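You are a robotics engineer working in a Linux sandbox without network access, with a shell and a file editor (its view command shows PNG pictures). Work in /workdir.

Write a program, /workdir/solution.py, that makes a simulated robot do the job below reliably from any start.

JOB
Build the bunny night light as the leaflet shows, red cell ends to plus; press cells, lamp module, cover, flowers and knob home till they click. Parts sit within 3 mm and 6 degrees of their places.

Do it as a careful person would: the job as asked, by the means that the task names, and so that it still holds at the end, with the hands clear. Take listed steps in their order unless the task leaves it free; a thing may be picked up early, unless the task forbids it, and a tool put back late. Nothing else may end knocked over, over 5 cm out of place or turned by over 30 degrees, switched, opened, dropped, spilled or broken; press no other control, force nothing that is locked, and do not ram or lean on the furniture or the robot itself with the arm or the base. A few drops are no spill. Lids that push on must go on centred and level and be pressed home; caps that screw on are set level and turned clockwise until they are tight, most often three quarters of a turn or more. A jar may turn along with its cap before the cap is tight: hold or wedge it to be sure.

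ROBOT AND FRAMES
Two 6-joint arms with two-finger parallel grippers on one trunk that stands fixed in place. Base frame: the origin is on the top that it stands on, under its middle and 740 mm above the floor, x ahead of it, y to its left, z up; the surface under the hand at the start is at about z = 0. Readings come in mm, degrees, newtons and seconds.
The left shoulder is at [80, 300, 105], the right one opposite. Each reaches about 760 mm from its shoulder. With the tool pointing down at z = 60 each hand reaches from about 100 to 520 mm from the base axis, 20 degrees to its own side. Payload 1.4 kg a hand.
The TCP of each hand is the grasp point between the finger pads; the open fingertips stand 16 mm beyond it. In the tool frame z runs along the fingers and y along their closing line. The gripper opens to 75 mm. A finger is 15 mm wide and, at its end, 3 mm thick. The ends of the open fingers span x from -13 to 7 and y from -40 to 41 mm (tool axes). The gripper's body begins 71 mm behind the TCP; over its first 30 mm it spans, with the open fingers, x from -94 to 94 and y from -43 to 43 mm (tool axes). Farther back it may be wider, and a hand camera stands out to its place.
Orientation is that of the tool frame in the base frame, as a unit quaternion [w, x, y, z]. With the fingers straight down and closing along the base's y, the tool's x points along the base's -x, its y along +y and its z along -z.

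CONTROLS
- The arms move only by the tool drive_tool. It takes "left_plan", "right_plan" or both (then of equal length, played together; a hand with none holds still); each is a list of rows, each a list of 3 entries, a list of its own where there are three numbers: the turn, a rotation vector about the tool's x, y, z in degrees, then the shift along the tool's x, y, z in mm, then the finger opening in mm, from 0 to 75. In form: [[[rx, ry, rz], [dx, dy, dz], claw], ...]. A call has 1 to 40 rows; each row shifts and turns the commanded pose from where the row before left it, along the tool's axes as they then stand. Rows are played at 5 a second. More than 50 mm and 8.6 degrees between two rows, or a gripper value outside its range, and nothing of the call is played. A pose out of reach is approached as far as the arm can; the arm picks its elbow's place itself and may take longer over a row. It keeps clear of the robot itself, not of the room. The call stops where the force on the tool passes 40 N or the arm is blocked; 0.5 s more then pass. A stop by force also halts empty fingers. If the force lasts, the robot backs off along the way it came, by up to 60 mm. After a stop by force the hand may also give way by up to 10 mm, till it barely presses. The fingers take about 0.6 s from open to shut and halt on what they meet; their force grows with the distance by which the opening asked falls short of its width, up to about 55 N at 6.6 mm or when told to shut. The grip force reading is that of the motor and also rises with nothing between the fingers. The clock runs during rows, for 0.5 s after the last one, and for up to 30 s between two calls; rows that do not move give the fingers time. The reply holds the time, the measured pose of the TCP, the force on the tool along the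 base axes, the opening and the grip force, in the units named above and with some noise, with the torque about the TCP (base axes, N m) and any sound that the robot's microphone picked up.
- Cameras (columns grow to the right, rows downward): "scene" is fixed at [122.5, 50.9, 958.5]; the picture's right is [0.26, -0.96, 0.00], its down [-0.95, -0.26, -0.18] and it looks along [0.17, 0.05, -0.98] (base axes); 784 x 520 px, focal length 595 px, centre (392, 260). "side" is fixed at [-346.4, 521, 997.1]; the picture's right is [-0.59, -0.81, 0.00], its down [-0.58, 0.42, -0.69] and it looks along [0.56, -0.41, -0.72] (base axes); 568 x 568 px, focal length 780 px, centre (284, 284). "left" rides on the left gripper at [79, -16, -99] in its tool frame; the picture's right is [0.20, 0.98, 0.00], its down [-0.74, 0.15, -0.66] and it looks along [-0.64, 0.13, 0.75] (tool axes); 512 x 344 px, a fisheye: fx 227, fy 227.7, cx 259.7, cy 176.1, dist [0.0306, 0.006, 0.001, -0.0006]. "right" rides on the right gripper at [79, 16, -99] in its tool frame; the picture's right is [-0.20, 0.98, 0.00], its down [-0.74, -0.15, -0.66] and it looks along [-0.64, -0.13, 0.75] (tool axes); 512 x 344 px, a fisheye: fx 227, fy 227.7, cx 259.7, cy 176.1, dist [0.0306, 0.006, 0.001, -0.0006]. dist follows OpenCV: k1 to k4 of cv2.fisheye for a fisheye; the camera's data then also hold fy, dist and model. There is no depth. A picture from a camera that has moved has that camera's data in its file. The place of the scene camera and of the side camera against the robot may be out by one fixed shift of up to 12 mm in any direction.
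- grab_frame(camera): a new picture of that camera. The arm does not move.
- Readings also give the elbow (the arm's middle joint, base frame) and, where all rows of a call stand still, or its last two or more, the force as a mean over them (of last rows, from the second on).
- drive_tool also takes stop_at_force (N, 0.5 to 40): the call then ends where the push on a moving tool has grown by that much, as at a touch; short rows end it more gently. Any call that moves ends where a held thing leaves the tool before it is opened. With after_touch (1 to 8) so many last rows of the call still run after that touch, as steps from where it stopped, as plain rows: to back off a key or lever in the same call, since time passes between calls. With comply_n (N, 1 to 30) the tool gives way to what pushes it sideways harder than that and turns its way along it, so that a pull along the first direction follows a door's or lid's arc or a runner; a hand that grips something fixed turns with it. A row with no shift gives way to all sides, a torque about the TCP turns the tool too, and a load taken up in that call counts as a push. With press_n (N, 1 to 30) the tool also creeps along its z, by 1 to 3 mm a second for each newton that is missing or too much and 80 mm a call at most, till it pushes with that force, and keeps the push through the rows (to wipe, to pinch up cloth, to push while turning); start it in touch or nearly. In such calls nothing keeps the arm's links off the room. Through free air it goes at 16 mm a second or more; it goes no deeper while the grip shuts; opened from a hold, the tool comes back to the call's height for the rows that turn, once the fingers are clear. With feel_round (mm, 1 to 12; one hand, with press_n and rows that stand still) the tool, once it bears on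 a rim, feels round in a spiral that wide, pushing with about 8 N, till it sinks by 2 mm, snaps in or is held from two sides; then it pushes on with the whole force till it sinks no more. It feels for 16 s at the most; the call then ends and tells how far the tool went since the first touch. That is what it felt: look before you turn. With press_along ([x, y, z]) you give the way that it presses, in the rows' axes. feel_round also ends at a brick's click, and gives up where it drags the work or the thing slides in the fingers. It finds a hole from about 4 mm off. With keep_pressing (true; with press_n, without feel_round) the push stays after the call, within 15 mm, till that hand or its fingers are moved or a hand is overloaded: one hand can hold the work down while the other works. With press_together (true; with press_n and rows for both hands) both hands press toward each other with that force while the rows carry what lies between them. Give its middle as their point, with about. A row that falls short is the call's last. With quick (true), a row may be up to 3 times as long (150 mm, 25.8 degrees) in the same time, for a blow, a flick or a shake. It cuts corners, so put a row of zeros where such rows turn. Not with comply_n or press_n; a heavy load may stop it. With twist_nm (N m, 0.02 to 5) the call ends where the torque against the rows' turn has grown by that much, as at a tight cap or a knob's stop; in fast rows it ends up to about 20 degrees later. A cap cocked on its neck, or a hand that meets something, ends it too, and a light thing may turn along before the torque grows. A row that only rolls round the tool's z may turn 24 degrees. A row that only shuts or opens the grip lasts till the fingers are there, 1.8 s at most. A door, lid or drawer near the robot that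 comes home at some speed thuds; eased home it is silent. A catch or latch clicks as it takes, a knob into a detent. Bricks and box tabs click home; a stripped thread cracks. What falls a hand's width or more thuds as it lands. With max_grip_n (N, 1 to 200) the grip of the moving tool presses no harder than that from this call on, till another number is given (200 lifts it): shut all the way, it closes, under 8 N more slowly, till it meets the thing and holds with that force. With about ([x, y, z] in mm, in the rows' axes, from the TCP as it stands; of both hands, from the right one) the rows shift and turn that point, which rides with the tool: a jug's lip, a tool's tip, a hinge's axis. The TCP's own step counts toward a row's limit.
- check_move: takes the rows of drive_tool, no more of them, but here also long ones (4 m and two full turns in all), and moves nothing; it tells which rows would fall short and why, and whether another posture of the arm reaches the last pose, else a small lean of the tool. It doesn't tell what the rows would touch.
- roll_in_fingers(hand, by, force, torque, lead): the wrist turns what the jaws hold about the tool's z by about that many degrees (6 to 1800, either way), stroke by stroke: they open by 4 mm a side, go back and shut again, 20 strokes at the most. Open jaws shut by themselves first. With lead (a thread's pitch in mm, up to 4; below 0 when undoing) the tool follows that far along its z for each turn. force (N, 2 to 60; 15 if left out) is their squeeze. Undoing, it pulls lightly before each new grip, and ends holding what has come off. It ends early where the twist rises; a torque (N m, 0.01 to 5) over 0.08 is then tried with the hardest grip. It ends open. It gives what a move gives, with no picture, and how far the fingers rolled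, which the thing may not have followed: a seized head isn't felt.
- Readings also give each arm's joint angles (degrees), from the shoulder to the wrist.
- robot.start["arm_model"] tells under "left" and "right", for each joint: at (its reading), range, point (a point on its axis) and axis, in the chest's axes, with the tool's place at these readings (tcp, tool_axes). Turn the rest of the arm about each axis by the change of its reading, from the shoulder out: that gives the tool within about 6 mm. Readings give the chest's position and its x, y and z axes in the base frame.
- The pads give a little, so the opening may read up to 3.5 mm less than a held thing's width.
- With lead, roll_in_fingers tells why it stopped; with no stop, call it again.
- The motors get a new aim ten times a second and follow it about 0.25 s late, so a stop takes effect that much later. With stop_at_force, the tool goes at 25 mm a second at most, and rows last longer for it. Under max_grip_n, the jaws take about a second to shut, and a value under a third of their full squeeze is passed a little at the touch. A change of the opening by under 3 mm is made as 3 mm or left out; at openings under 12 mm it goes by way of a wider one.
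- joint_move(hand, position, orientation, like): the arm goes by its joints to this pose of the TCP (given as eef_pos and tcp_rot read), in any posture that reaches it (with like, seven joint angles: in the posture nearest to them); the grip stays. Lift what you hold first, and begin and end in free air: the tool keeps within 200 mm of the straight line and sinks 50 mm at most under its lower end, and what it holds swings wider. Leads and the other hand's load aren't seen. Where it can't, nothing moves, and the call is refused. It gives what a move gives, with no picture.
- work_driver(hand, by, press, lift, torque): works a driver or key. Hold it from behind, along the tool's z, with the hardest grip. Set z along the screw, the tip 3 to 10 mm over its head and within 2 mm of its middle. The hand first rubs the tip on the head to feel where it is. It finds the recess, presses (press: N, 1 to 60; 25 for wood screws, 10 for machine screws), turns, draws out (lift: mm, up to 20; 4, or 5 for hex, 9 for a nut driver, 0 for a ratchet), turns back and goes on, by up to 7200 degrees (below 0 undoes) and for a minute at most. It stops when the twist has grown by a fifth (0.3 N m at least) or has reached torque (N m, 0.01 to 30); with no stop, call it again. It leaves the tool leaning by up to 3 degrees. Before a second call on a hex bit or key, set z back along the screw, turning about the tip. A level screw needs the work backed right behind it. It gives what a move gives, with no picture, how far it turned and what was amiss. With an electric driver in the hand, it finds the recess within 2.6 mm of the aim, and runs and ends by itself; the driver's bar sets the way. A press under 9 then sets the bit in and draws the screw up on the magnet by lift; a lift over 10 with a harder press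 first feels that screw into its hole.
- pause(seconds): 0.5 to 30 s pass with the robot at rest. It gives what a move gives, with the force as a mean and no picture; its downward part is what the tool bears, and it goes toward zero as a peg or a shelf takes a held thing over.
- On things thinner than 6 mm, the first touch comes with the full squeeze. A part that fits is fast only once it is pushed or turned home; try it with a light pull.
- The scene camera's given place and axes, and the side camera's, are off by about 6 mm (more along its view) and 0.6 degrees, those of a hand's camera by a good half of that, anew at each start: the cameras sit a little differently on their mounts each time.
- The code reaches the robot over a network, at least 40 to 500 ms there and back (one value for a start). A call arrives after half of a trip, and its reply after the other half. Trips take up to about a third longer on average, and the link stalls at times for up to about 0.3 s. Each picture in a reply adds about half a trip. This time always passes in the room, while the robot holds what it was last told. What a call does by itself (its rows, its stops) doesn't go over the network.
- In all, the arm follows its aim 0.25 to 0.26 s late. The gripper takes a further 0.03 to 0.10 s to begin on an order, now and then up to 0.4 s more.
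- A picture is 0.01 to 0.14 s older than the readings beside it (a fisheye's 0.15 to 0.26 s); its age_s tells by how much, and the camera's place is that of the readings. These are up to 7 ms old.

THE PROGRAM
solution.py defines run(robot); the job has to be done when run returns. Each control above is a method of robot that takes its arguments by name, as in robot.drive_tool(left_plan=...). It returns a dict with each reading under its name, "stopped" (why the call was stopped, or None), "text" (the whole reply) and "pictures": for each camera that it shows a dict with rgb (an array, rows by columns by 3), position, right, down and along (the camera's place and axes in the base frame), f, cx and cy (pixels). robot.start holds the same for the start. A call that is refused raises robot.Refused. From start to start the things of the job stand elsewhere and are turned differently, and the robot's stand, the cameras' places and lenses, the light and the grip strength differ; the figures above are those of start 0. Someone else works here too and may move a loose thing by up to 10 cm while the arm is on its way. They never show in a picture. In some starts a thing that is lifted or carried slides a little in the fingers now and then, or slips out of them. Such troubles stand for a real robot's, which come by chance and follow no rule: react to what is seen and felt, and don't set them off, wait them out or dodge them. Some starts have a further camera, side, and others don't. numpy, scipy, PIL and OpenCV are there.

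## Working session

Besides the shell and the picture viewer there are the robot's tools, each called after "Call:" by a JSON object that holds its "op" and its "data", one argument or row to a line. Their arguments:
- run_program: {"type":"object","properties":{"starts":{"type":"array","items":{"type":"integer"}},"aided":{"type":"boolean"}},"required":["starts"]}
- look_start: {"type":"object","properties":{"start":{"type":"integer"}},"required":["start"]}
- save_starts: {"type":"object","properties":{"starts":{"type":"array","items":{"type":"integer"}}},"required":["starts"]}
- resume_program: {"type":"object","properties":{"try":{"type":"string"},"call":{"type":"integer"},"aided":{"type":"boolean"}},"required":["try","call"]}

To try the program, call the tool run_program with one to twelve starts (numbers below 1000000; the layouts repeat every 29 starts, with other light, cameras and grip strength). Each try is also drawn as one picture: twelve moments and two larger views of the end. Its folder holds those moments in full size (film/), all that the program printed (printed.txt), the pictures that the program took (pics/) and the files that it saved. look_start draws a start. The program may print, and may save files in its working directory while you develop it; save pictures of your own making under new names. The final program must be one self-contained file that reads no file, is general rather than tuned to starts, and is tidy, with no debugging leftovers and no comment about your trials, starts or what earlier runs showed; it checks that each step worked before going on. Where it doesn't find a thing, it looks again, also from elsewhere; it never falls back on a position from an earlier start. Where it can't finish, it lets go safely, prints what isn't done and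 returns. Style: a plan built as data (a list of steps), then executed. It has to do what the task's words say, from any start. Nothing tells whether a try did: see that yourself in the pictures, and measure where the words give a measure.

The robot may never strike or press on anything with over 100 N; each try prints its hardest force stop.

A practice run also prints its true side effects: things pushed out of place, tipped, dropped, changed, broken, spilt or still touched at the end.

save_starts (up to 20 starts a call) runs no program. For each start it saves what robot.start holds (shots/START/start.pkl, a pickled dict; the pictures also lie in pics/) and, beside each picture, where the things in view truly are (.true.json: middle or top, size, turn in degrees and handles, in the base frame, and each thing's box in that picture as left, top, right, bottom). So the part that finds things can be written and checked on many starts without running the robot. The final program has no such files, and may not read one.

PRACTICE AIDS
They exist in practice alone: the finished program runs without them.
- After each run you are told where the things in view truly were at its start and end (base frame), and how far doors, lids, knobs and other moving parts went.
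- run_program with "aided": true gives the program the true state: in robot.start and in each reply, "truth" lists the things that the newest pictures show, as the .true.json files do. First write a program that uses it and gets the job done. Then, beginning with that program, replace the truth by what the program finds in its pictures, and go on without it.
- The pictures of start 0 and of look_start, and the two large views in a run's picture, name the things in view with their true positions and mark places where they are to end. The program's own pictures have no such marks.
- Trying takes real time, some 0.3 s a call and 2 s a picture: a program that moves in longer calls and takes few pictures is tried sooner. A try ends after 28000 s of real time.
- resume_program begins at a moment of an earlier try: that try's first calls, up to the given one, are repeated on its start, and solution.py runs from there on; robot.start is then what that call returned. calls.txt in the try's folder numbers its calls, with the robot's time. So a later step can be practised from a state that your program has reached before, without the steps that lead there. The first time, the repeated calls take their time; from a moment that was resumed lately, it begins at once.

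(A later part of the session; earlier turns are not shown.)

```bash
cd /workdir && wc -l src/* && cat mk.sh && cat src/b_models.py
```

```text
  207 src/a_geom.py
  169 src/b_models.py
  282 src/c_vision.py
   82 src/d_chain.py
  199 src/e_arm.py
  361 src/f_bench.py
  171 src/g_ways.py
  366 src/h_skills.py
   36 src/i_plan.py
 1873 total
#!/bin/sh
cd /workdir; cat src/*.py "$@" > solution.py; python -m py_compile solution.py


# ----------------------------------------------------------------------------
# The kit. A thing's origin is the middle of the face that it stands on.
# ----------------------------------------------------------------------------

WHITE, BLACK, STEEL, WOOD = (220, 220, 219), (52, 55, 60), (190, 190, 194), (190, 165, 127)
RED, BLUE, PINK, GOLD = (205, 62, 58), (75, 105, 145), (220, 141, 172), (222, 190, 100)
GREEN, DARK_GREEN, STALK, SHADOW = (92, 138, 86), (35, 100, 57), (42, 105, 55), (12, 26, 5)

PLATE = 14.0  # the height of the base's plate
DECK = 32.0  # the height of the cover's top
NECK = 45.5  # and of its neck
BOARD = 9.0  # the height of the boards that the parts come on
HOLDERS = (31.0, -31.0)
SHAFT = (48.0, -34.2)
FLOWER_HOLES = ((-52.0, -36.1), (-19.0, -43.2), (14.0, -43.2))


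def base_solids():
    solids = []
    for y in HOLDERS:
        wide = (y - 10.4, y + 10.4)
        solids += [(box((-29.8, 29.8), wide, (0, 4)), BLACK), (box((-48.9, -39.9), (y - 1.1, y + 1.1), (0, 0.2)), BLACK)]
        for s in (-1, 1):
            solids.append((box((s * 26.05, s * 29.8), wide, (0, 16)), BLACK))
            solids += [(box((s * 16.2, s * 21.9), (y + t * 7.6, y + t * 10.25), (0, 11)), BLACK) for t in (-1, 1)]
    for x, y in ((44.5, 31.1), (36.9, -46.75)):
        solids += [(box((x - a, x + a), (y - b, y + b), (0, 0.2)), RED) for a, b in ((4.5, 1.1), (1.1, 4.5))]
    solids += [(stroke((-34.15, 0), end, 1.3, 0.5, 0.8), BLACK) for end in ((-30.3, 25), (-30.3, -25), (-12, 0))]
    solids += [(stroke((37.2, 20), (36.2, -18), 1.3, 0.5, 0.8), RED),
               (box((-12.8, 12.8), (-9.3, 9.3), (0, 9.7)), BLACK),
               (box((-6.7, 6.7), (-6.7, 6.7), (0, 11.6)) + (*SHAFT, 0), BLUE),
               (rod(2.8, 11.6, 44, *SHAFT, n=12), STEEL),
               (slab(75, 60, 16, -PLATE, 0), WHITE)]
    return [(points + (0, 0, PLATE), colour) for points, colour in solids]


def cover_solids():
    holes = [(rod(3.4, DECK, DECK + 0.05, x, y, 16), SHADOW) for x, y in FLOWER_HOLES]
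    return holes + [(rod(5.6, DECK, DECK + 0.05, *SHAFT, n=16), SHADOW), (slab(74, 59, 14.4, 0, DECK), GREEN),
                    (rod(19.7, DECK, NECK), GREEN), (rod(13.65, NECK, NECK + 0.05), SHADOW)]


def cell_solids():
    parts = ((6.8, -24.8, 8.9, 24, BLACK), (6.8, 8.9, 23.7, 24, RED), (2.6, 23.7, 25, 12, STEEL))
    return [(rod(r, a, b, n=n)[:, [2, 0, 1]] + (0, 0, 7), colour) for r, a, b, n, colour in parts]


def lamp_solids():
    return [(box((-13, 13), (-9.4, 9.4), (0, 2.4)), DARK_GREEN), (rod(8.1, 2.4, 29.8), WHITE),
            (egg((0, 0, 32.5), (5.0, 5.0, 5.7), n=100), GOLD), (box((-7.8, 7.8), (-4.6, 4.6), (-7.3, 0)), BLACK)]


def flower_solids():
    petals = [(rod(4.1, 12, 19.5, 6.9 * np.cos(a), 6.9 * np.sin(a), 12), PINK) for a in np.arange(6) * np.pi / 3]
    stalk = (((3.4, 12), (3.4, 3.8)), ((3.4, 3.8), (5.6, 0)), ((2.9, 0), (2.9, -5.2), (1.9, -6.4)))
    return (petals + [(rod(7, 12, 19.5, n=12), PINK), (lathe([(3.7, 19.5), (2.9, 21.2), (1.1, 22.3)], n=12), GOLD)]
            + [(lathe(profile, n=12), STALK) for profile in stalk])


def knob_solids():
    return [(lathe([(10.9, 0), (10.9, 13.4), (9.6, 16.7)]), (210, 188, 150)), (rod(3.5, -0.05, 0, n=12), (120, 104, 80))]


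def diffuser_solids():
    return [(lathe([(12.9, 0), (12.9, 31.7), (11.3, 34.5)]), (215, 205, 130))]


def bunny_solids():
    """Its origin is the middle of the hollow in its sole."""
    body = np.vstack([egg((-3.3, 0.1, 13.1), (28.6, 22.2, 25.3), (-4, -27, 13), 200),
                      lathe([(1, 0)]) * (22.2, 18.2, 1) + (-2.7, 0, 0)])
    limbs = (((-26.1, -0.6, 39.4), (19.6, 17.9, 16.3), (0, -14, 4)),  # head
             ((19.9, 3.3, 17.6), (7.9, 8.0, 8.1), (0, 0, 0)),  # tail
             ((-11.2, -2.9, 62.2), (8.6, 6.5, 15.1), (1, -1, 9)),  # ears
             ((-6.5, 5.8, 58.8), (5.2, 8.4, 9.2), (7, 32, -23)),
             ((0.9, 2.2, 61.2), (7.6, 11.6, 2.0), (0, 34, 33)),
             ((-21.1, 13.3, 5.1), (13.2, 8.2, 8.3), (-2, -7, -8)),  # feet
             ((-20.1, -13.8, 4.2), (14.7, 9.2, 8.7), (-15, -2, 14)),
             ((-27.5, 7.1, 18.5), (8.0, 4.4, 4.4), (0, 0, 0)),  # paws
             ((-28.7, -10.0, 17.0), (7.4, 3.4, 5.0), (0, 0, 0)))
    fur = [body] + [egg(*limb, int(8 * max(limb[1]))) for limb in limbs]
    spots = (((-37.0, 12.5, 43.5), 2.5, (25, 25, 25)), ((-37.2, -13.7, 43.5), 2.5, (25, 25, 25)),
             ((-45.7, -1.1, 38.9), 2.0, (205, 95, 115)))
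    return ([(np.maximum(points, (-np.inf, -np.inf, 0)), (200, 200, 200)) for points in fur]
            + [(egg(centre, radius, n=30), colour) for centre, radius, colour in spots])


def finger_solids(opening):
    """Both fingers, in the tool's frame."""
    cuts = ((16, -5, 6, 0, 2.4), (-9.2, -27.5, 5.8, 0.6, 7.2), (-45, -54.4, 5.6, 2.2, 22.2))
    return [(np.vstack([box((far, near), (s * (opening / 2 + inner), s * (opening / 2 + outer)), (z,))
                        for z, far, near, inner, outer in pair]), (34, 34, 34))
            for s in (-1, 1) for pair in zip(cuts, cuts[1:])]


@dataclass(frozen=True)
class Pinch:
    """Where a thing can be held."""
    point: tuple  # between the pads
    width: float
    past: float = 5.0  # how far the fingertips go past that point
    sides: tuple = tuple(range(0, 360, 15))  # the turns that the hand may have
    rises: tuple = (0, 2.5)  # by how much the fingers may stay short
    makeshift: bool = False  # it will do for carrying the thing, not for fitting it

    @property
    def openings(self):
        """A roomy opening, and one for tight corners."""
        return min(75.0, 1.2 * self.width + 16), self.width + 8

    @functools.lru_cache(maxsize=None)
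    def hold(self, rise, side, lean):
        """The tool's pose in the thing's frame."""
        return shift(*self.point) @ turn(z=side) @ turn(y=180 - lean) @ shift(z=self.past - rise - 16)


@dataclass(eq=False)
class Kind:
    """What is known of one kind of thing: how it looks, where it is held, and how it goes into its place."""
    name: str
    solids: list
    period: float = 360.0  # it is the same after this turn; 0: it is round
    plain: bool = False  # its shading shows no edges
    enough: float = 0.45  # it is there if this share of its edges is seen
    lying: tuple = ()  # the ways, each a tilt and a roll, in which it lies when it has fallen over
    pegged: bool = False  # it stands only in a hole
    pinches: tuple = ()  # the best one first
    squeeze: float = 200.0
    clear: float = 0.0  # this far above its place it is free of the night light,
    entry: float = 0.0  # this far above it it meets its seat,
    sunk: float = 2.5  # and under this height it has found its way in
    play: float = 0.5  # it finds that way from about this far off
    dip: float = 0.0  # it goes in edge first, tilted by this much
    clicks: bool = True

    def spins(self):
        """The turns that leave it as it was."""
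        return np.array([turn(z=angle) for angle in np.arange(0, 360, self.period or 30)])


MAT = Kind("cover board", [(slab(95, 120, 8, 0, BOARD), WOOD)], period=180, enough=0.55)
TRAY = Kind("fittings board", [(slab(100, 110, 8, 0, BOARD), WOOD)], period=180, enough=0.55)
BOARDS = (MAT, TRAY)
LEAFLET = Kind("leaflet", [(apply(shift(y=-76) @ turn(x=60), box((-211, 211), (0, 306), (0, 1))), (190, 190, 190))], plain=True)
BASE = Kind("base", base_solids(), enough=0.55)
CELL = Kind("cell", cell_solids(),
            pinches=(Pinch((0, 0, 7), 13.5, 4.5, (0, 180)), Pinch((0, 0, 7), 50, 4.5, (90, -90), makeshift=True),
                     *(Pinch((x, 0, 7), 13.5, 4.5, (0, 180), makeshift=True) for x in (-16, 16))),
            clear=20, entry=8, sunk=7.5, play=0.8)
LAMP = Kind("lamp module", lamp_solids(), period=180, lying=((92.5, 0), (100, 90)), pegged=True,
            pinches=(Pinch((0, 0, 20), 15.5, 6),), clear=12, entry=7, sunk=9, play=1)
COVER = Kind("cover", cover_solids(), enough=0.55, pinches=(Pinch((0, 0, 39), 39.5),), clear=56, entry=7, sunk=6)
FLOWER = Kind("flower", flower_solids(), period=60, pegged=True,
              lying=((67, 0), (67, 15), (67, 30), (67, 45), (90, 15), (90, 45), (152, 0), (180, 0)),
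              pinches=(*(Pinch((0, 0, 16), 21, 7, tuple(range(first, 360, 60))) for first in (0, 30)),
                       Pinch((0, 0, 1), 11, makeshift=True)),
              clear=12, entry=7, sunk=8.5, play=1.1)
KNOB = Kind("knob", knob_solids(), period=0, enough=0.38, lying=((90, 0), (180, 0)),
            pinches=(Pinch((0, 0, 10), 21.5),), clear=16, entry=11, sunk=8.6)
DIFFUSER = Kind("diffuser", diffuser_solids(), period=0, plain=True, enough=0.38, lying=((90, 0),),
                pinches=(Pinch((0, 0, 24), 25.5, 7),), squeeze=30, clear=22, entry=13.5, dip=12, clicks=False)
FLANKS = (0, 15, -15, 180, 195, 165)
BUNNY = Kind("bunny", bunny_solids(), plain=True, lying=((99, 7), (99, 173)),
             pinches=(Pinch((-2, 0.2, 16), 44, 7, FLANKS, (0, 3, 6)), Pinch((-5, 0, 12), 61, 6, (90, -90), makeshift=True),
                      Pinch((-26, -0.6, 39.4), 36, 7, FLANKS, makeshift=True)),
             squeeze=22, clear=32, entry=21, clicks=False)
```

```bash
cd /workdir && cat src/e_arm.py
```

```text
# ----------------------------------------------------------------------------
# Arms. Poses given to and by an arm are true ones; postures are as the motors read them.
# ----------------------------------------------------------------------------

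PADS = (0, 0, 10)  # about where the fingers hold a thing
PALM = np.vstack([box(np.linspace(-94, 8, 6), np.linspace(-62, 62, 7), (-71, -110)), box((-94, -75), np.linspace(-60, 60, 7), (-51,))])


@functools.lru_cache
def finger_points(opening):
    """Points all along the edges of the fingers."""
    ends = Shape(finger_solids(opening)).ends
    return np.unique(np.linspace(ends[:, 0], ends[:, 1], 9).reshape(-1, 3).round(1), axis=0)


class Setback(Exception):
    """A step did not work out this time."""


class Stopped(Setback):
    """A move was cut short."""


class Offsets:
    """Six numbers by which readings are off."""

    def __init__(self, belief, spread):
        self.value = np.zeros(6)
        belief.loosen(self, spread)

    def correct(self, d):
        self.value = self.value + d


class Arm:
    SLACK = np.array([0.3, 0.85, -0.65, 0.5, 0.4, 0.4])  # degrees by which friction lets each joint lag
    SHAKE = np.outer([1.6, -1.45, 1.3, -1.15, 1.0, -0.85, 0.7, -0.5, 0.0], SLACK)  # a dying shake
    STIFFNESS = np.array([1.4, 1.4, 1.4, 0.175, 0.175, 0.175])  # N m for each degree of lag
    DRIFT = np.array([0.8, 0.8, 1.3, 0.25, 0.25, 0.2])  # the part of the tool's error that changes with the posture

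    def __init__(self, robot, side, belief):
        self.robot, self.side, self.belief = robot, side, belief
        self.chain = Chain(robot.start, side)
        self.offsets = Offsets(belief, [0.4, 0.45, 0.3, 3.0, 1.8, 2.6])
        self.sag, self.drift = Offsets(belief, [1.5, 1.5, 1.2, 0.3, 0.35, 0.3]), Offsets(belief, self.DRIFT)
        self.sag.correct([0, 0, 0, 0, -0.8, 0])
        self.start_slopes = self.chain.forward(self.chain.home)[1] * np.c_[[1, 1, 1, 0, 0, 0]]
        self.q, self.clicks = self.chain.home, 0
        self.load, self.grip = None, None  # the thing that it holds, and that thing's pose in the tool's frame
        self.note(robot.start)
        self.aim, self.opening = self.read, 75.0
        self.mount, self.calibrated = inv(self.read) @ View(robot.start["pictures"][side]).T, False
        lens = box((-15, 15), (-15, 15), (-15, 15)) + self.mount[:3, 3] - 10 * self.mount[:3, 2]
        self.palm = np.vstack([PALM, lens, lens - (35, 0, 5)])  # with the camera and its stalk

    def hear(self, reply):
        self.clicks += any(sound in reply["text"] for sound in ("snap", "click"))

    def note(self, reply):
        """Take in the readings of a reply."""
        before = self.q
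        self.read = pose(reply[self.side + "_eef_pos"], from_quaternion(reply[self.side + "_tcp_rot"]))
        self.q = self.chain.nearest(self.read, np.array(reply[self.side + "_joint angles"])[JOINTS], -5)
        self.width = reply[self.side + "_opening"]
        self.hear(reply)
        keep = np.exp(-(np.abs(self.q - before).max() + 0.3) / 40)
        self.drift.value = self.drift.value * keep
        self.belief.loosen(self.drift, self.DRIFT * np.sqrt(1 - keep ** 2), keep)

    @property
    def bias(self):
        """The tool's error beside the joints' offsets; the readings are zeroed in the starting posture."""
        return self.sag.value + self.drift.value - self.start_slopes @ self.offsets.value

    def pose_at(self, q):
        return nudge(self.chain.forward(q + self.offsets.value)[0], self.bias)

    @property
    def T(self):
        return self.pose_at(self.q)

    def exact(self, T, near=None):
        """The postures for these tool poses, whatever the joints' ranges."""
        near = self.chain.roughly(T) if near is None else near
        return self.chain.inverse(nudge(T, -self.bias), near + self.offsets.value) - self.offsets.value

    def posture(self, T, near=None):
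        """The posture that brings the tool to T, or as near to it as the joints allow."""
        q = self.exact(T, near)
        if self.chain.margin(q) < 3:
            q = np.where(np.isnan(q), self.chain.roughly(T), q) if near is None else near
            for _ in range(3):
                q = self.chain.nearest(nudge(self.chain.forward(q)[0], gap(self.pose_at(q), T)), q)
        return q

    def hull(self):
        """Rough solids of the whole arm."""
        T, joints, _ = self.chain.frames(self.q)
        cube = box((-42, 42), (-42, 42), (-42, 42))
        ends = [joints[0] * (1, 1, 0), *joints[1:4], apply(T, (0, 0, -110))]
        return [np.vstack([a + cube, b + cube]) for a, b in zip(ends, ends[1:])] + [
            apply(T, points) for points in (box((-94, 100), (-65, 65), (-70, -130)), box((-50, 6), (-60, 60), (16, -70)))]

    def view(self, picture=None):
        """A picture of the hand camera, with the fingers screened off."""
        if picture is None:
            reply = self.robot.grab_frame(camera=self.side)
            self.hear(reply)
            picture = reply["pictures"][self.side]
        if not self.calibrated and not self.load:
            self.find_fingers(picture)
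        view = View(picture)
        view.T = view.prior = self.T @ self.mount
        hand = [points for points, _ in finger_solids(self.width)] + [box((-70, 6), (-65, 65), (-45, -100))]
        view.screens = [(Shape([(points, None) for points in hand]), inv(self.mount))]
        T, J = self.chain.forward(self.q + self.offsets.value)
        to_lens = lever(T[:3, :3] @ self.mount[:3, 3])
        view.terms = {self.offsets: to_lens @ (J - self.start_slopes), self.sag: to_lens, self.drift: to_lens}
        self.belief.loosen(self.drift, [0.2, 0.2, 0.2, 0.08, 0.08, 0.08])
        return view

    def find_fingers(self, picture):
        """Work out from the empty fingers in a picture how the camera sits on the hand."""
        view, fingers = View(picture), Body(Shape(finger_solids(self.width), plain=True), DOWN)
        view.T = view.prior = DOWN @ self.mount
        axes = np.kron(np.eye(2), view.T[:3, :3])
        spread = axes @ np.diag([2.0, 2.0, 6.0, 0.35, 0.35, 0.35]) ** 2 @ axes.T
        view.T = nudge(view.T, -likeliest([Edges(view, fingers, [fingers])], spread, view.T[:3, 3], 5000))
        fit(view, [fingers], [fingers], [view], spread, (4, 4, 3, 2, 2, 1.5, 1.5))
        if fingers.seen > 0.62:
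            self.mount, self.calibrated = inv(DOWN) @ view.T, True

    def drive(self, poses, **options):
        """Command these poses as the motors read them; raises a Setback where that is cut short or the load is lost."""
        moves = [inv(a) @ b for a, b in zip([self.aim] + poses, poses)]
        rows = [[rotvec(D).tolist(), D[:3, 3].tolist(), float(self.opening)] for D in moves]
        reply = self.robot.drive_tool(**{self.side + "_plan": rows}, **options)
        self.note(reply)
        self.aim = self.read if reply["stopped"] or "out of reach" in reply["text"] else poses[-1]
        if self.load and not self.opening and ("left the tool" in reply["text"] or self.width < 5):
            name, self.load = self.load.name, None
            raise Setback("the %s slipped out of the fingers" % name)
        if self.aim is self.read:
            raise Stopped("the %s arm fell short (%s)" % (self.side, reply["stopped"] or "out of reach"))

    def play(self, postures, step=40.0):
        """Command these postures, one after another, in rows of at most `step` mm."""
        poses, last = [self.aim], self.chain.nearest(self.aim, self.q, -5)
        step = min(step, 22.0) if self.load else step
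        for q in postures:
            for count in itertools.count(int(np.abs(q - last).max() / 12) + 1):
                way = self.chain.forward(np.linspace(last, q, count + 1))[0]
                if all(norm(d[:3]) < step and norm(d[3:]) < 8 for d in map(gap, way, way[1:])):
                    break
            poses, last = poses + list(way[1:]), q
        for k in range(1, len(poses), 40):
            self.drive(poses[k:k + 40])

    def fingers(self, opening, **options):
        self.opening = opening
        self.drive([self.aim] * 2, **options)

    def line(self, T, step=12.0):
        """Postures along the straight way from the tool's present pose to T."""
        start, way = self.T, [self.q]
        d = gap(start, T)
        n = int(max(norm(d[:3]) / step, norm(d[3:]) / 5)) + 1
        for k in range(n):
            way.append(self.posture(nudge(start, d * (k + 1) / n), way[-1]))
        return way[1:]

    def trembling(self, postures):
        """The same way with a tremble on it, which keeps friction from pulling the tool aside."""
        return [q + (-1) ** k * 1.1 * self.SLACK for k, q in enumerate(postures)]

    def settle(self, T, within, tries=3, way=None, free=True):
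        """Come to rest at T: a dying shake leaves each joint in the middle of its slack.

        Only where the tool is sure to be free does the miss that remains tell how the arm sags."""
        way = way or self.line(T)
        q = self.posture(T, way[-1])
        for _ in range(tries):
            self.play(way + list(q + self.SHAKE))
            way, self.aim = [], nudge(self.aim, 0.5 * free * gap(self.aim, self.read))
            if not free or norm(gap(self.pose_at(q), self.T)[:3] * (1, 1, 0.4)) < within:
                break

    def pushing(self, T, force):
        """The posture to command so that the soft joints, with the tool held at T, push with this force."""
        q = self.posture(T, self.q)
        J = self.chain.forward(q + self.offsets.value)[1]
        return q + np.degrees(force @ J[:3]) / 1000 / self.STIFFNESS

    def outer(self):
        """Points all round the hand and its load, in the tool's frame."""
        points = [self.palm, finger_points(75.0)]
        return np.vstack(points + [apply(self.grip, self.load.shape.points)] if self.load else points)
```

```bash
cd /workdir && cat src/f_bench.py
```

```text
# ----------------------------------------------------------------------------
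# Finding things: their look from above is swept over the picture of the table.
# ----------------------------------------------------------------------------

AREA = np.array([[-60.0, -560.0], [720.0, 560.0]])  # the corners of the part of the table that matters


class Thing(Body):
    def __init__(self, kind):
        super().__init__(None, np.eye(4))
        self.kind, self.name, self.solids = kind, kind.name, []
        self.add(kind.solids, np.eye(4))
        self.deck = {MAT: BOARD, TRAY: BOARD, BASE: PLATE}.get(kind, 0.0)  # the height at which others can stand on it
        self.parts = []  # (thing, pose in this one's frame) of what has been fitted to it
        self.astray = False  # it has left the place where it was first seen

    def add(self, solids, T):
        """Make these solids, at the pose T in its own frame, a part of the thing."""
        self.solids = self.solids + [(apply(T, points), colour) for points, colour in solids]
        self.shape = Shape(self.solids, self.kind.plain)
        self.outer = self.shape.points[ConvexHull(self.shape.points).vertices]
        self.middle = (self.outer.min(0) + self.outer.max(0)) / 2
        self.radius = np.linalg.norm(self.outer - self.middle, axis=1).max()

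    @property
    def sighted(self):
        return self.edges >= 12 and self.seen > self.kind.enough

    @property
    def hidden(self):
        return self.edges < max(15, self.radius)

    @property
    def top(self):
        return apply(self.T, self.outer)[:, 2].max()

    def rests(self):
        """The poses in which it may be on level ground, about the origin."""
        yield np.eye(4)
        for tilt, roll in self.kind.lying:
            T = turn(x=tilt) @ turn(z=roll)
            yield shift(*-apply(T, self.middle)[:2], -apply(T, self.outer)[:, 2].min()) @ T

    def off(self, T):
        """How far, on average, the thing's outer points are from where they would be at the pose T."""
        if not self.kind.period:
            T = T @ turn(z=yaw_of(inv(T) @ self.T))
        return float(np.linalg.norm(apply(T, self.outer) - apply(self.T, self.outer), axis=1).mean())

    def covers(self, places, margin=0.0):
        """Whether these places lie under the thing."""
        sides = ConvexHull(apply(self.T, self.outer)[:, :2]).equations
        return (places[..., :2] @ sides[:, :2].T + sides[:, 2]).max(-1) < margin


def disc(cells):
    return cv2.getStructuringElement(cv2.MORPH_ELLIPSE, (2 * cells + 1,) * 2)


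def grown(mask, cells):
    return cv2.dilate(mask.astype(np.uint8), disc(cells)) > 0


def grain(image):
    """How strongly an image changes at each place, and twice the direction in which it does, as a complex number."""
    slope = np.gradient(np.atleast_3d(image), axis=0) + 1j * np.gradient(np.atleast_3d(image), axis=1)
    return (slope ** 2).sum(-1)


def shows_bore(view, knob):
    """Whether the upper end of the knob has a dark middle."""
    top = apply(knob.T, knob.middle) + knob.middle[2] * UP
    inner, outer = (np.median(sample(view.tones, view.project(top + lathe([(r, 0)])))[:, 0]) for r in (1.8, 6.5))
    return inner < outer - 0.1


def guesses(view, thing, rest, level, others, count):
    """The poses, each `rest` turned and shifted, that best show the thing's colours and outline among the others."""
    radius = np.linalg.norm(apply(rest, thing.outer)[:, :2], axis=1).max()
    cell = float(np.clip(radius / 13, 1.5, 4))
    n = int(radius / cell) + 6
    heights, which = thing.shape.from_above(rest, np.dstack(np.mgrid[-n:n + 1, -n:n + 1] * cell))
    grid = np.dstack(np.mgrid[60:AREA[1, 0]:cell, AREA[0, 1]:AREA[1, 1]:cell])
    tones = cv2.GaussianBlur(view.tones, (0, 0), max(0.3, 0.3 * cell * view.f[0] / view.T[2, 3]))
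    explained = np.zeros(tones.shape[:2], np.uint8)
    for other in others:
        for pixel in Edges(view, other, others).pixels():
            cv2.circle(explained, pixel.round().astype(int).tolist(), 4, 1, -1)

    def at_height_of(mask):
        pixels = view.project(np.dstack([grid, np.full(grid.shape[:2], level + np.median(heights[mask]))]))
        shown = view.shows(pixels) & (sample(view.screened, pixels / 4)[..., 0] < 0.5)
        return sample(tones, pixels), shown, sample(explained, pixels, cv2.INTER_NEAREST)[..., 0] == 0

    def swept(image, kernel, yaw):
        kernel = cv2.warpAffine(np.float32(kernel), cv2.getRotationMatrix2D((n, n), yaw, 1), kernel.shape)
        return cv2.filter2D(np.float32(image), -1, kernel, borderType=cv2.BORDER_CONSTANT)

    layers = []
    for colour in sorted({solid[3] for solid in thing.shape.solids}):
        mask = np.isin(which, [k for k, solid in enumerate(thing.shape.solids) if solid[3] == colour])
        if mask.sum() >= 6:
            seen, shown, _ = at_height_of(mask)
            around = grown(mask, 4) & ~grown(mask, 1)
            like = np.exp(-3 * unlike(seen, tone(np.array(colour, float)))) * shown
            layers.append((like, mask / mask.sum() - 0.5 * around / around.sum(), mask.sum() ** 0.25))
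    seen, shown, new = at_height_of(grown(which < 0, 1) & (which >= 0))
    edges, rim = grain(seen) * shown * new, grain(cv2.GaussianBlur(np.float32(which >= 0), (0, 0), 0.8))
    edges, rim = edges / (np.abs(edges) + 0.04 ** 2), rim / np.abs(rim).sum()

    period = thing.kind.period if abs(rest[2, 2]) > 0.99 else 360
    yaws = np.linspace(0, period, int(period * np.radians(radius / cell) / 3) + 1, endpoint=False)
    scores = []
    for yaw in yaws:
        turned = rim * np.exp(2j * np.radians(yaw))
        outline = swept(edges.real, turned.real, yaw) + swept(edges.imag, turned.imag, yaw)
        colours = sum(w * np.log(np.maximum(swept(like, kernel, yaw), 0) + 0.03) for like, kernel, w in layers)
        scores.append(np.exp(colours / sum(w for _, _, w in layers)) * (np.maximum(outline, 0) + 0.1))
    scores, found = np.array(scores), []
    for other in others:
        if thing.astray and other.deck:
            sights = view.project(np.dstack([grid, np.full(grid.shape[:2], level + apply(rest, thing.middle)[2])]))
            for part, seat in other.parts:
                if part.kind is thing.kind:
                    middle = apply(other.T @ seat, part.middle)
                    scores *= np.linalg.norm(view.on_level(sights, middle[2]) - middle, axis=-1) > 12
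        elif (other.kind in BOARDS) == (thing.kind in BOARDS):
            scores *= ~other.covers(grid, 4)
    for _ in range(count):
        k, i, j = np.unravel_index(scores.argmax(), scores.shape)
        found.append((shift(*grid[i, j], level) @ turn(z=yaws[k]) @ rest, scores[k, i, j]))
        alike = np.abs(wrap(yaws - yaws[k], period or 360)) < 40
        scores[alike] *= np.linalg.norm(grid - grid[i, j], axis=-1) > 0.7 * radius
    return found


# ----------------------------------------------------------------------------
# The bench: where everything stands, kept up to date from the pictures.
# ----------------------------------------------------------------------------

SAME = np.eye(6)
FLAT = np.array([3.0, 3.0, 0.15, 0.1, 0.1, 7.0])  # the doubt about a thing that has been spotted on level ground
VAGUE = np.array([40.0, 40.0, 0.15, 0.1, 0.1, 4.0])  # about a tall one
LYING = np.array([3.0, 3.0, 0.8, 4.0, 4.0, 8.0])  # about one that has fallen over
ASKEW = np.array([4.0, 4.0, 3.0, 8.0, 8.0, 8.0])  # about one that may lean
PERCHED = np.array([5.0, 5.0, 8.0, 11.0, 11.0, 8.0])  # and about one that has come down on the night light's parts
SLIDES = (([0.5, 0.2, 0.4, 0.3, 0.5, 0.5], 1.25),  # how a load may have moved between the pads, and how likely that is
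          ([2.0, 0.3, 4.0, 0.5, 3.0, 1.5], 1.0),
          ([4.0, 0.5, 5.0, 2.0, 14.0, 3.0], 0.85))


class Bench:
    def __init__(self, robot):
        self.robot, self.belief, self.standing = robot, Belief(), []
        self.arms = {side: Arm(robot, side, self.belief) for side in ("left", "right")}
        self.cameras = {name: Offsets(self.belief, [9, 9, 10, 0.5, 0.5, 0.5])
                        for name in ("scene", "side") if name in robot.start["pictures"]}
        for side, arm in self.arms.items():
            arm.find_fingers(robot.start["pictures"][side])

    def stand(self, thing, T, spread):
        """From now on the thing stands at T, give or take this spread."""
        thing.T = T
        self.belief.loosen(thing, spread, keep=0)
        if thing not in self.standing:
            self.standing.append(thing)

    def all(self, kind):
        return [thing for thing in self.standing if thing.kind is kind]

    def levels(self, places):
        """The height of the table, board or base at each place."""
        decks = [thing.deck * thing.covers(places) for thing in self.standing if thing.deck]
        return np.max(decks + [np.zeros(places.shape[:-1])], 0)

    def overview(self, camera):
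        """Take a picture with a fixed camera, and update that camera and the things in view from it."""
        view = View(self.robot.grab_frame(camera=camera)["pictures"][camera])
        view.T = view.prior = nudge(view.T, self.cameras[camera].value)
        view.screens = [(Shape([(points, None) for points in arm.hull()]), inv(view.T)) for arm in self.arms.values()]
        view.terms = {self.cameras[camera]: SAME}
        self.register(view)
        return view

    def look(self, arm):
        """Take a picture with the hand's camera, and update the arm, its grip and the things in view from it."""
        view = arm.view()
        if arm.load:
            self.check_grip(arm, view)
            view.screens.append((Shape([(points, None) for points, _ in arm.load.solids]), inv(arm.mount) @ arm.grip))
        self.register(view)
        return view

    def check_grip(self, arm, view):
        """See whether the load has slid or turned between the pads."""
        part, axes, outcomes = arm.load, np.kron(np.eye(2), arm.T[:3, :3]), []
        part.prior = arm.T @ arm.grip
        from_pads = lever(part.prior[:3, 3] - apply(arm.T, PADS)) @ axes
        for spread, favour in SLIDES:
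            spread, part.T = from_pads @ np.diag(spread) ** 2 @ from_pads.T, part.prior
            edges = Edges(view, part, [part], view.spacing)
            if len(edges.points) >= 12:
                part.T = nudge(part.T, likeliest([edges], spread, part.T[:3, 3], 1000))
                fit(view, [part], [part], [part], spread, (2, 1.5, 1.5))
                if part.sighted:
                    outcomes.append((part.merit * favour, part.T))
        if outcomes:
            part.T = max(outcomes, key=lambda outcome: outcome[0])[1]
            if part.off(part.prior) > 1.0:
                arm.grip = inv(arm.T) @ part.T

    def register(self, view):
        """Fit the camera and all that stands in its view to the picture, and learn from that."""
        for thing in self.standing:
            thing.prior, thing.seen, thing.edges = thing.T, 0.0, 0
            self.belief.loosen(thing, [0.1, 0.1, 0.01, 0.003, 0.003, 0.05])
        sets = [Edges(view, thing, self.standing, 2 * view.spacing) for thing in self.standing if thing.kind is not LEAFLET]
        sets = sorted((e for e in sets if len(e.points) >= 6), key=lambda e: -len(e.points))
        if not sets:
            return
        shown, eye = [e.body for e in sets], view.T[:3, 3]
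        spread = self.belief.spread(self.belief.link([view.terms] + [{thing: SAME} for thing in shown]))
        relative = np.c_[-SAME, lever(eye - shown[0].T[:3, 3])]
        doubt = 2 * relative @ spread[:12, :12] @ relative.T + np.diag([1.5, 1.5, 1.0, 0.2, 0.2, 0.2]) ** 2
        view.T = nudge(view.T, -likeliest(sets, doubt, eye, int(np.clip(25 * np.trace(doubt[:3, :3]), 500, 5000))))
        fit(view, self.standing, shown, [view] + shown, spread, (4, 3, 2))
        for thing in shown:
            if not thing.sighted:
                thing.T = thing.prior
        self.learn(view, [thing for thing in shown if thing.sighted])

    def learn(self, view, things):
        """Finish the fit of the camera and these things, and take it into the belief."""
        if not things:
            view.T = view.prior
            return
        link = self.belief.link([view.terms] + [{thing: SAME} for thing in things])
        information = fit(view, self.standing, things, [view] + things, self.belief.spread(link), (2, 1.5))
        change = np.concatenate([gap(x.prior, x.T) for x in [view] + things])
        for thing in things:
            thing.T = thing.prior
        self.belief.learn(link, change, information)
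        for x in [view] + self.standing:
            x.prior = x.T

    def footings(self, view, thing, T):
        """The ways in which a thing that was spotted at T may stand there, as (pose, spread, favour)."""
        if thing.kind in BOARDS + (LEAFLET,):
            return [(T, FLAT if thing.kind in BOARDS else VAGUE, 1.0)]
        middle, ways = apply(T, thing.middle), []
        if not fallen(T):
            T = pose(middle) @ turn(z=yaw_of(T)) @ pose(-thing.middle)
        low, sight = apply(T, thing.outer)[:, 2].min() if fallen(T) else T[2, 3], middle - view.T[:3, 3]
        for level in sorted({0.0} | {other.deck for other in self.standing if other is not thing}):
            there = pose(sight / sight[2] * (level - low)) @ T
            on = self.levels(apply(there, thing.outer)) == level
            if level:
                if self.levels(apply(there, thing.middle)) == level:
                    ways.append((there, LYING if fallen(T) else FLAT, 1.0))
                if on.any() and not on.all() and not thing.deck:
                    ways.append((there if fallen(T) else self.propped(thing, there, sight), ASKEW, 0.97))
                if on.any() and level > BOARD:
                    ways.append((pose(sight / sight[2] * 10) @ there, PERCHED, 0.9))
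            elif (on.any() or thing.deck) and (fallen(T) or not thing.kind.pegged):
                ways.append((there, LYING if fallen(T) else FLAT, 1.0))
        return ways

    def propped(self, thing, T, sight):
        """How a thing that is seen along this line at T stands, with part of its sole on a board."""
        sole = np.linspace(0, thing.outer[thing.outer[:, 2] < 0.5], 12).reshape(-1, 3)
        middle, flat = apply(T, thing.middle), turn(z=yaw_of(T))
        for _ in range(3):
            ground = apply(T, sole)
            ground[:, 2] = self.levels(ground)
            if np.ptp(ground[:, 2]) > PLATE:
                break
            planes = ConvexHull(np.vstack([ground, ground - UP]), qhull_options="QJ").equations
            planes = planes[planes[:, 2] > 0.05]
            heights = -(planes[:, :2] @ middle[:2] + planes[:, 3]) / planes[:, 2]
            normal = planes[heights.argmin(), :3]
            tilt = min(np.degrees(np.arccos(min(normal[2], 1))), 18)
            middle = middle + sight / sight[2] * (heights.min() + thing.middle[2] - middle[2])
            T = pose(middle, rot(unit(np.cross(UP, normal)) * tilt)) @ flat @ pose(-thing.middle)
        return T

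    def reconsider(self, thing, view):
        """Where a thing fits the picture poorly, try the other ways in which it may stand there."""
        if thing.seen < 0.8:
            leaning = [(thing.T, ASKEW, 0.9)] if thing.astray or tilt_of(thing.T) > 1 else []
            self.choose(thing, view, self.footings(view, thing, thing.T) + leaning, 1.15 * thing.merit)
        shaded = thing.kind.plain and norm(thing.T[:3, 3] - view.T[:3, 3]) < 170
        if thing.seen < (0.5 if shaded else 0.9 if view.dist is None else 0.8) and (thing.astray or thing.kind is BUNNY):
            starts = [way for T in self.variants(view, thing) for way in self.footings(view, thing, T)]
            self.choose(thing, view, starts, 1.1 * thing.merit)

    def variants(self, view, thing):
        """The few poses about the thing's place, each a turned rest or its own pose turned, that look most like the picture."""
        middle, scored = apply(thing.T, thing.middle), []
        others = [other for other in self.standing if other is not thing]
        shifts = np.pad(np.mgrid[-8:9, -8:9].reshape(2, -1).T, ((0, 0), (0, 4)))
        for rest, angle in itertools.product([thing.T, *thing.rests()], range(0, 360, 20)):
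            if abs(rest[2, 2]) < 0.99 or angle < max(thing.kind.period, 1):
                T = turn(z=angle) @ rest
                body = Body(thing.shape, pose(middle - apply(T, thing.middle)) @ T)
                edges = Edges(view, body, others + [body], view.spacing)
                if len(edges.points) >= 12:
                    scores = edges.scan(shifts, middle, 80, 2.2) * len(edges.points) ** 0.2
                    scored.append((scores.max(), nudge(body.T, shifts[scores.argmax()])))
        return [T for _, T in sorted(scored, key=lambda pair: -pair[0])[:8]]

    def tryout(self, view, thing, T, spread):
        """Fit the thing, which is about at T, to the picture; gives the pose that the camera has in that fit."""
        bodies = [other for other in self.standing if other is not thing] + [thing]
        joint = np.zeros((12, 12))
        joint[:6, :6] = self.belief.spread(self.belief.link([view.terms]))
        about_middle = lever(T[:3, :3] @ -thing.middle)
        joint[6:, 6:] = about_middle @ np.diag(spread) ** 2 @ about_middle.T
        thing.T, thing.prior, thing.seen, thing.edges = T, T, 0.0, 0
        edges = Edges(view, thing, bodies, view.spacing)
        if len(edges.points) >= 12:
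            thing.T = nudge(T, likeliest([edges], joint[6:, 6:], T[:3, 3], 1500))
            fit(view, bodies, [thing], [view, thing], joint, (3, 2, 1.5))
        if thing.kind is KNOB and abs(thing.T[2, 2]) > 0.9 and shows_bore(view, thing) != fallen(thing.T):
            thing.seen *= 0.7
        camera, view.T = view.T, view.prior
        return camera

    def choose(self, thing, view, starts, least=0.0):
        """Stand the thing where it fits best, from one of these (pose, spread, favour), if that beats the least merit."""
        before, best = (thing.T, thing.seen, thing.edges), None
        for start, spread, favour in starts:
            camera = self.tryout(view, thing, start, spread)
            if thing.sighted and thing.seen > 0.5 and thing.merit * favour > least:
                least, best = thing.merit * favour, (start, spread, thing.T, camera)
        thing.T, thing.seen, thing.edges = before
        if best:
            start, spread, T, view.T = best
            self.stand(thing, start, spread * (8, 8, 1, 1, 1, 2))
            thing.prior, thing.T = start, T
            if thing.kind is not LEAFLET:
                self.learn(view, [thing])
            view.T = view.prior
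        return best is not None

    def find(self, thing, view):
        """Search the whole picture for the thing, and stand it where it is; tells whether it was there."""
        rests = thing.rests() if thing.astray or thing.kind is BUNNY else [np.eye(4)]
        others = [other for other in self.standing if other is not thing]
        level = 0 if thing.kind in BOARDS + (LEAFLET,) else BOARD / 2
        spotted = sorted((g for rest in rests for g in guesses(view, thing, rest, level, others, 4)), key=lambda g: -g[1])
        starts = [[], []]
        for T, score in spotted[:max(5, len(spotted) // 3)]:
            if score > 0.02:
                ways = self.footings(view, thing, T)
                starts[int(score < 0.6 * spotted[0][1])] += [(T, spread, favour * score ** 0.3) for T, spread, favour in ways]
        found = any(self.choose(thing, view, some) for some in starts)
        if found and (thing.astray or thing.kind is BUNNY):
            self.reconsider(thing, view)
        return found
```

```bash
cd /workdir && cat src/g_ways.py
```

```text
# ----------------------------------------------------------------------------
# Planning: which arm takes a thing, and how it holds it.
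# ----------------------------------------------------------------------------

LEANS = ((0, 10, -10), (20, 30, -20), (40, 50, -30, -40), (45, 55, 60, -45, -50, -60))  # the easy ones first
SLANTS = (*range(30, 61, 3), *range(-30, -61, -3))  # with these, a thing can be held both lying and standing
TIPS = [turn(x=tilt) for tilt in (18, -18, 24, -24)]  # from these, a thing tips onto its foot by itself
FIXTURES = Shape([(rod(52, 0, 45), None), (rod(30, 0, 400), None)] + [(rod(38, 0, 135, 62, y), None) for y in (300, -300)])


class Relief:
    """A map of the heights of all that stands on the table."""
    CELL = 1.5

    def __init__(self, things):
        grid = np.dstack(np.mgrid[AREA[0, 0]:AREA[1, 0]:self.CELL, AREA[0, 1]:AREA[1, 1]:self.CELL])
        self.heights, self.widened = np.zeros(grid.shape[:2], np.float32), {}
        for shape, T in [(FIXTURES, np.eye(4))] + [(thing.shape, thing.T) for thing in things]:
            points = apply(T, shape.points)[:, :2]
            near = ((grid >= points.min(0)) & (grid <= points.max(0))).all(-1)
            self.heights[near] = np.maximum(self.heights[near], shape.from_above(T, grid[near])[0])

    def above(self, points, margin):
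        """How high these points lie over the highest ground within the margin."""
        if margin not in self.widened:
            self.widened[margin] = cv2.dilate(self.heights, disc(round(margin / self.CELL)))
        cells = (points[..., 1::-1] - AREA[0, ::-1]) / self.CELL
        return points[..., 2] - sample(self.widened[margin], cells, cv2.INTER_NEAREST)[..., 0]

    def cramp(self, T, opening):
        """How cramped the fingers are with the tool at each of these poses; inf where they have no room."""
        room, beside = (self.above(apply(T, finger_points(opening)), margin).min(-1) for margin in (1.5, 4.5))
        return np.where(room > 1, 12 * (beside < 0) + 2 * np.maximum(3 - room, 0), np.inf)

    def strain(self, arm, T, lift, effort):
        """Adds to each effort how hard it is to have the tool at that pose and to lift it from there; inf where it can't."""
        free = (effort < np.inf) & (self.above(apply(T, arm.palm), 12).min(-1) > 3) & (T[..., 2, 2] < -0.3)
        effort, T = np.where(free, effort, np.inf), T[free]
        if free.any():
            low = arm.exact(T)
            margins = arm.chain.margin(low), arm.chain.margin(arm.exact(shift(z=lift) @ T, np.nan_to_num(low)))
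            total = (0.5 * np.degrees(np.arccos(np.clip(-T[:, 2, 2], -1, 1)))
                     + 0.4 * np.maximum(15 - margins[0], 0) + np.maximum(6 - margins[1], 0)
                     + np.maximum(low[:, 2] - 140, 0) + np.maximum(70 - low[:, 2], 0) ** 2 / 25)
            joints = arm.chain.frames(np.nan_to_num(low))[1]
            links = np.linspace(joints[:, 2:-1], joints[:, 3:], 6)
            upper = np.linspace(joints[:, 1:2], joints[:, 2:3], 10)
            palm, other_shoulder = apply(T, arm.palm), arm.chain.points[0, :2] * (1, -1)
            clear = ((self.above(links, 35).min((0, 2)) > 50) & (np.linalg.norm(palm - upper, axis=-1).min((0, 2)) > 52)
                     & (np.linalg.norm(links[..., :2] - other_shoulder, axis=-1).min((0, 2)) > 170)
                     & (np.linalg.norm(palm[..., :2] - other_shoulder, axis=-1).min(1) > 125))
            effort[free] += np.where((margins[0] > 4) & (margins[1] > -4) & clear, total, np.inf)
        return effort


@dataclass
class Way:
    """One way to take a thing somewhere."""
    effort: float
    arm: Arm = None
    pinch: Pinch = None
    opening: float = None
    hold: np.ndarray = None  # the tool's pose in the thing's frame
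    spin: np.ndarray = None  # the turn with which the thing goes into its place


def righted(thing, T):
    """The pose that a thing takes when it is let go at T."""
    tilt = min((tilt_of(rest) - tilt_of(T) for rest in thing.rests()), key=abs)
    edge = min(apply(T, thing.outer), key=lambda point: point[2])
    return pose(edge, rot(unit(np.cross(UP, T[:3, 2])) * tilt)) @ pose(-edge) @ T


class Planner:
    """Finds ways to move one thing. `whim` is the size of a random part of each effort, so that new attempts differ."""

    def __init__(self, bench, thing, whim=0.0):
        self.bench, self.thing, self.kind, self.random, self.whim = bench, thing, thing.kind, bench.random, whim
        self.before, self.after = Relief(bench.standing), Relief([other for other in bench.standing if other is not thing])

    def ways(self, arm, pinch, start, goal, holds, favours):
        """The best of these holds for taking the thing from `start` to `goal`; either may be left open."""
        effort, cramps = favours + self.whim * self.random.random(len(holds)), np.zeros((1, len(holds)))
        if start is not None:
            relief = self.before if start is self.thing.T else self.after
            cramps = np.array([relief.cramp(start @ holds, opening) + 6 * k for k, opening in enumerate(pinch.openings)])
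            effort = relief.strain(arm, start @ holds, 20, effort + cramps.min(0))
        good = effort < np.inf
        if not good.any():
            return Way(np.inf)
        holds, effort, openings = holds[good], effort[good, None], np.array(pinch.openings)[cramps.argmin(0)[good]]
        if goal is not None:
            ends = goal @ self.kind.spins @ holds[:, None]
            effort = self.after.strain(arm, ends, self.kind.clear, effort + self.after.cramp(ends, pinch.openings[1]))
        effort += self.whim * self.random.random(effort.shape)
        i, j = np.unravel_index(effort.argmin(), effort.shape)
        return Way(effort[i, j], arm, pinch, openings[i], holds[i], self.kind.spins[j])

    def onward(self, arm, goal):
        """The easiest way to take the thing to a pose as the arm holds it now."""
        return self.ways(arm, Pinch(PADS, round(arm.width)), None, goal, inv(arm.grip)[None], 0)

    def best(self, start, goal, batches=None, makeshifts=False):
        """The easiest way to take the thing from one pose to another, with either arm."""
        way = Way(np.inf)
        for leans in batches or ([{*SLANTS, *range(-180, 180, 10)}] if fallen(start) else LEANS):
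            for pinch in (pinch for pinch in self.kind.pinches if makeshifts or not pinch.makeshift):
                options = list(itertools.product(pinch.rises, pinch.sides, leans))
                holds = np.array([pinch.hold(*option) for option in options])
                favours = 2.0 * np.array(options)[:, 0] + 8 * (pinch is not self.kind.pinches[0])
                for arm in self.bench.arms.values():
                    other = self.ways(arm, pinch, start, goal, holds, favours + 4 * (arm is not self.bench.busy))
                    way = min(way, other, key=lambda way: way.effort)
            if way.effort < 25 + self.whim:
                break
        return way

    def clearings(self, tilts):
        """Poses in a random order, each with one of these tilts, at which the thing can be left on the table or on a board."""
        for _ in range(int(25 * self.thing.radius) + 500):
            T = shift(*self.random.uniform((210, -380), (450, 380))) @ turn(z=self.random.uniform(0, 360))
            level, tilt = float(self.bench.levels(T[:3, 3])), tilts[self.random.integers(len(tilts))]
            tilted = apply(tilt, self.thing.outer)
            under = apply(shift(z=level) @ T, np.linspace(0, np.vstack([self.thing.outer, tilted]) * (1, 1, 0), 6))
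            if (level <= BOARD and self.after.above(under, 15).min() > -1.5 and self.after.above(under, 0).max() < 1.5
                    and not any(tray.covers(under).any() for tray in self.bench.all(TRAY))):  # it is full of holes
                yield shift(z=level - tilted[:, 2].min()) @ T @ tilt

    def lay_by(self, arm):
        """A spot on or just over which the arm can leave the thing, if there is one."""
        lying = [[rest] for rest in self.thing.rests() if 35 < tilt_of(rest) < 135]
        for drop, tilts in itertools.product((0, 8), lying if self.kind.pegged else [[np.eye(4)], TIPS] + lying):
            for spot in self.clearings(tilts):
                way = self.onward(arm, shift(z=drop) @ spot)
                if way.effort < np.inf:
                    return shift(z=drop) @ spot @ way.spin
        return None

    def allows(self, way):
        """Whether the thing can still be picked up in this way."""
        T = self.thing.T @ way.hold[None]
        return self.before.strain(way.arm, shift(z=1) @ T, 20, self.before.cramp(shift(z=2) @ T, way.opening))[0] < np.inf

    def stopover(self, tilts, goal, batches):
        """The whole effort of setting the thing down on its way to the goal, the spot for that, and the way there."""
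        thing, choices = self.thing, []
        for spot in itertools.islice(self.clearings(tilts), 400 if self.kind.pegged else 120):
            onward = self.best(righted(thing, spot), goal, batches, makeshifts=goal is None)
            if onward.effort < np.inf:
                way = self.best(thing.T, spot, makeshifts=True)
                if way.effort < np.inf:
                    far = norm(spot[:3, 3] - thing.T[:3, 3]) / 40
                    choices.append((way.effort + onward.effort + far + min(tilt_of(spot), 30), spot, way))
            if len(choices) >= 6:
                break
        return min(choices, key=lambda choice: choice[0], default=(np.inf, None, None))

    def detour(self, goal):
        """A stopover on the thing's foot; or else, for a fallen thing, one where it lies more handily."""
        T, choice = self.thing.T, (np.inf, None, None)
        if self.best(T, None, makeshifts=True).effort == np.inf:
            return choice
        if not self.kind.pegged and tilt_of(T) < 135:
            choice = self.stopover(TIPS if fallen(T) else [np.eye(4)], goal, LEANS[:2])
        if choice[0] == np.inf and fallen(T):
            side = max(self.thing.rests(), key=lambda rest: ((rest @ self.kind.spins)[:, 2, :3] @ T[2, :3]).max())
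            side = side if tilt_of(side) < 135 else turn(x=105)  # from there, it topples onto its side
            choice = self.stopover([side], goal if self.kind.pegged else None, [SLANTS])
        return choice
```

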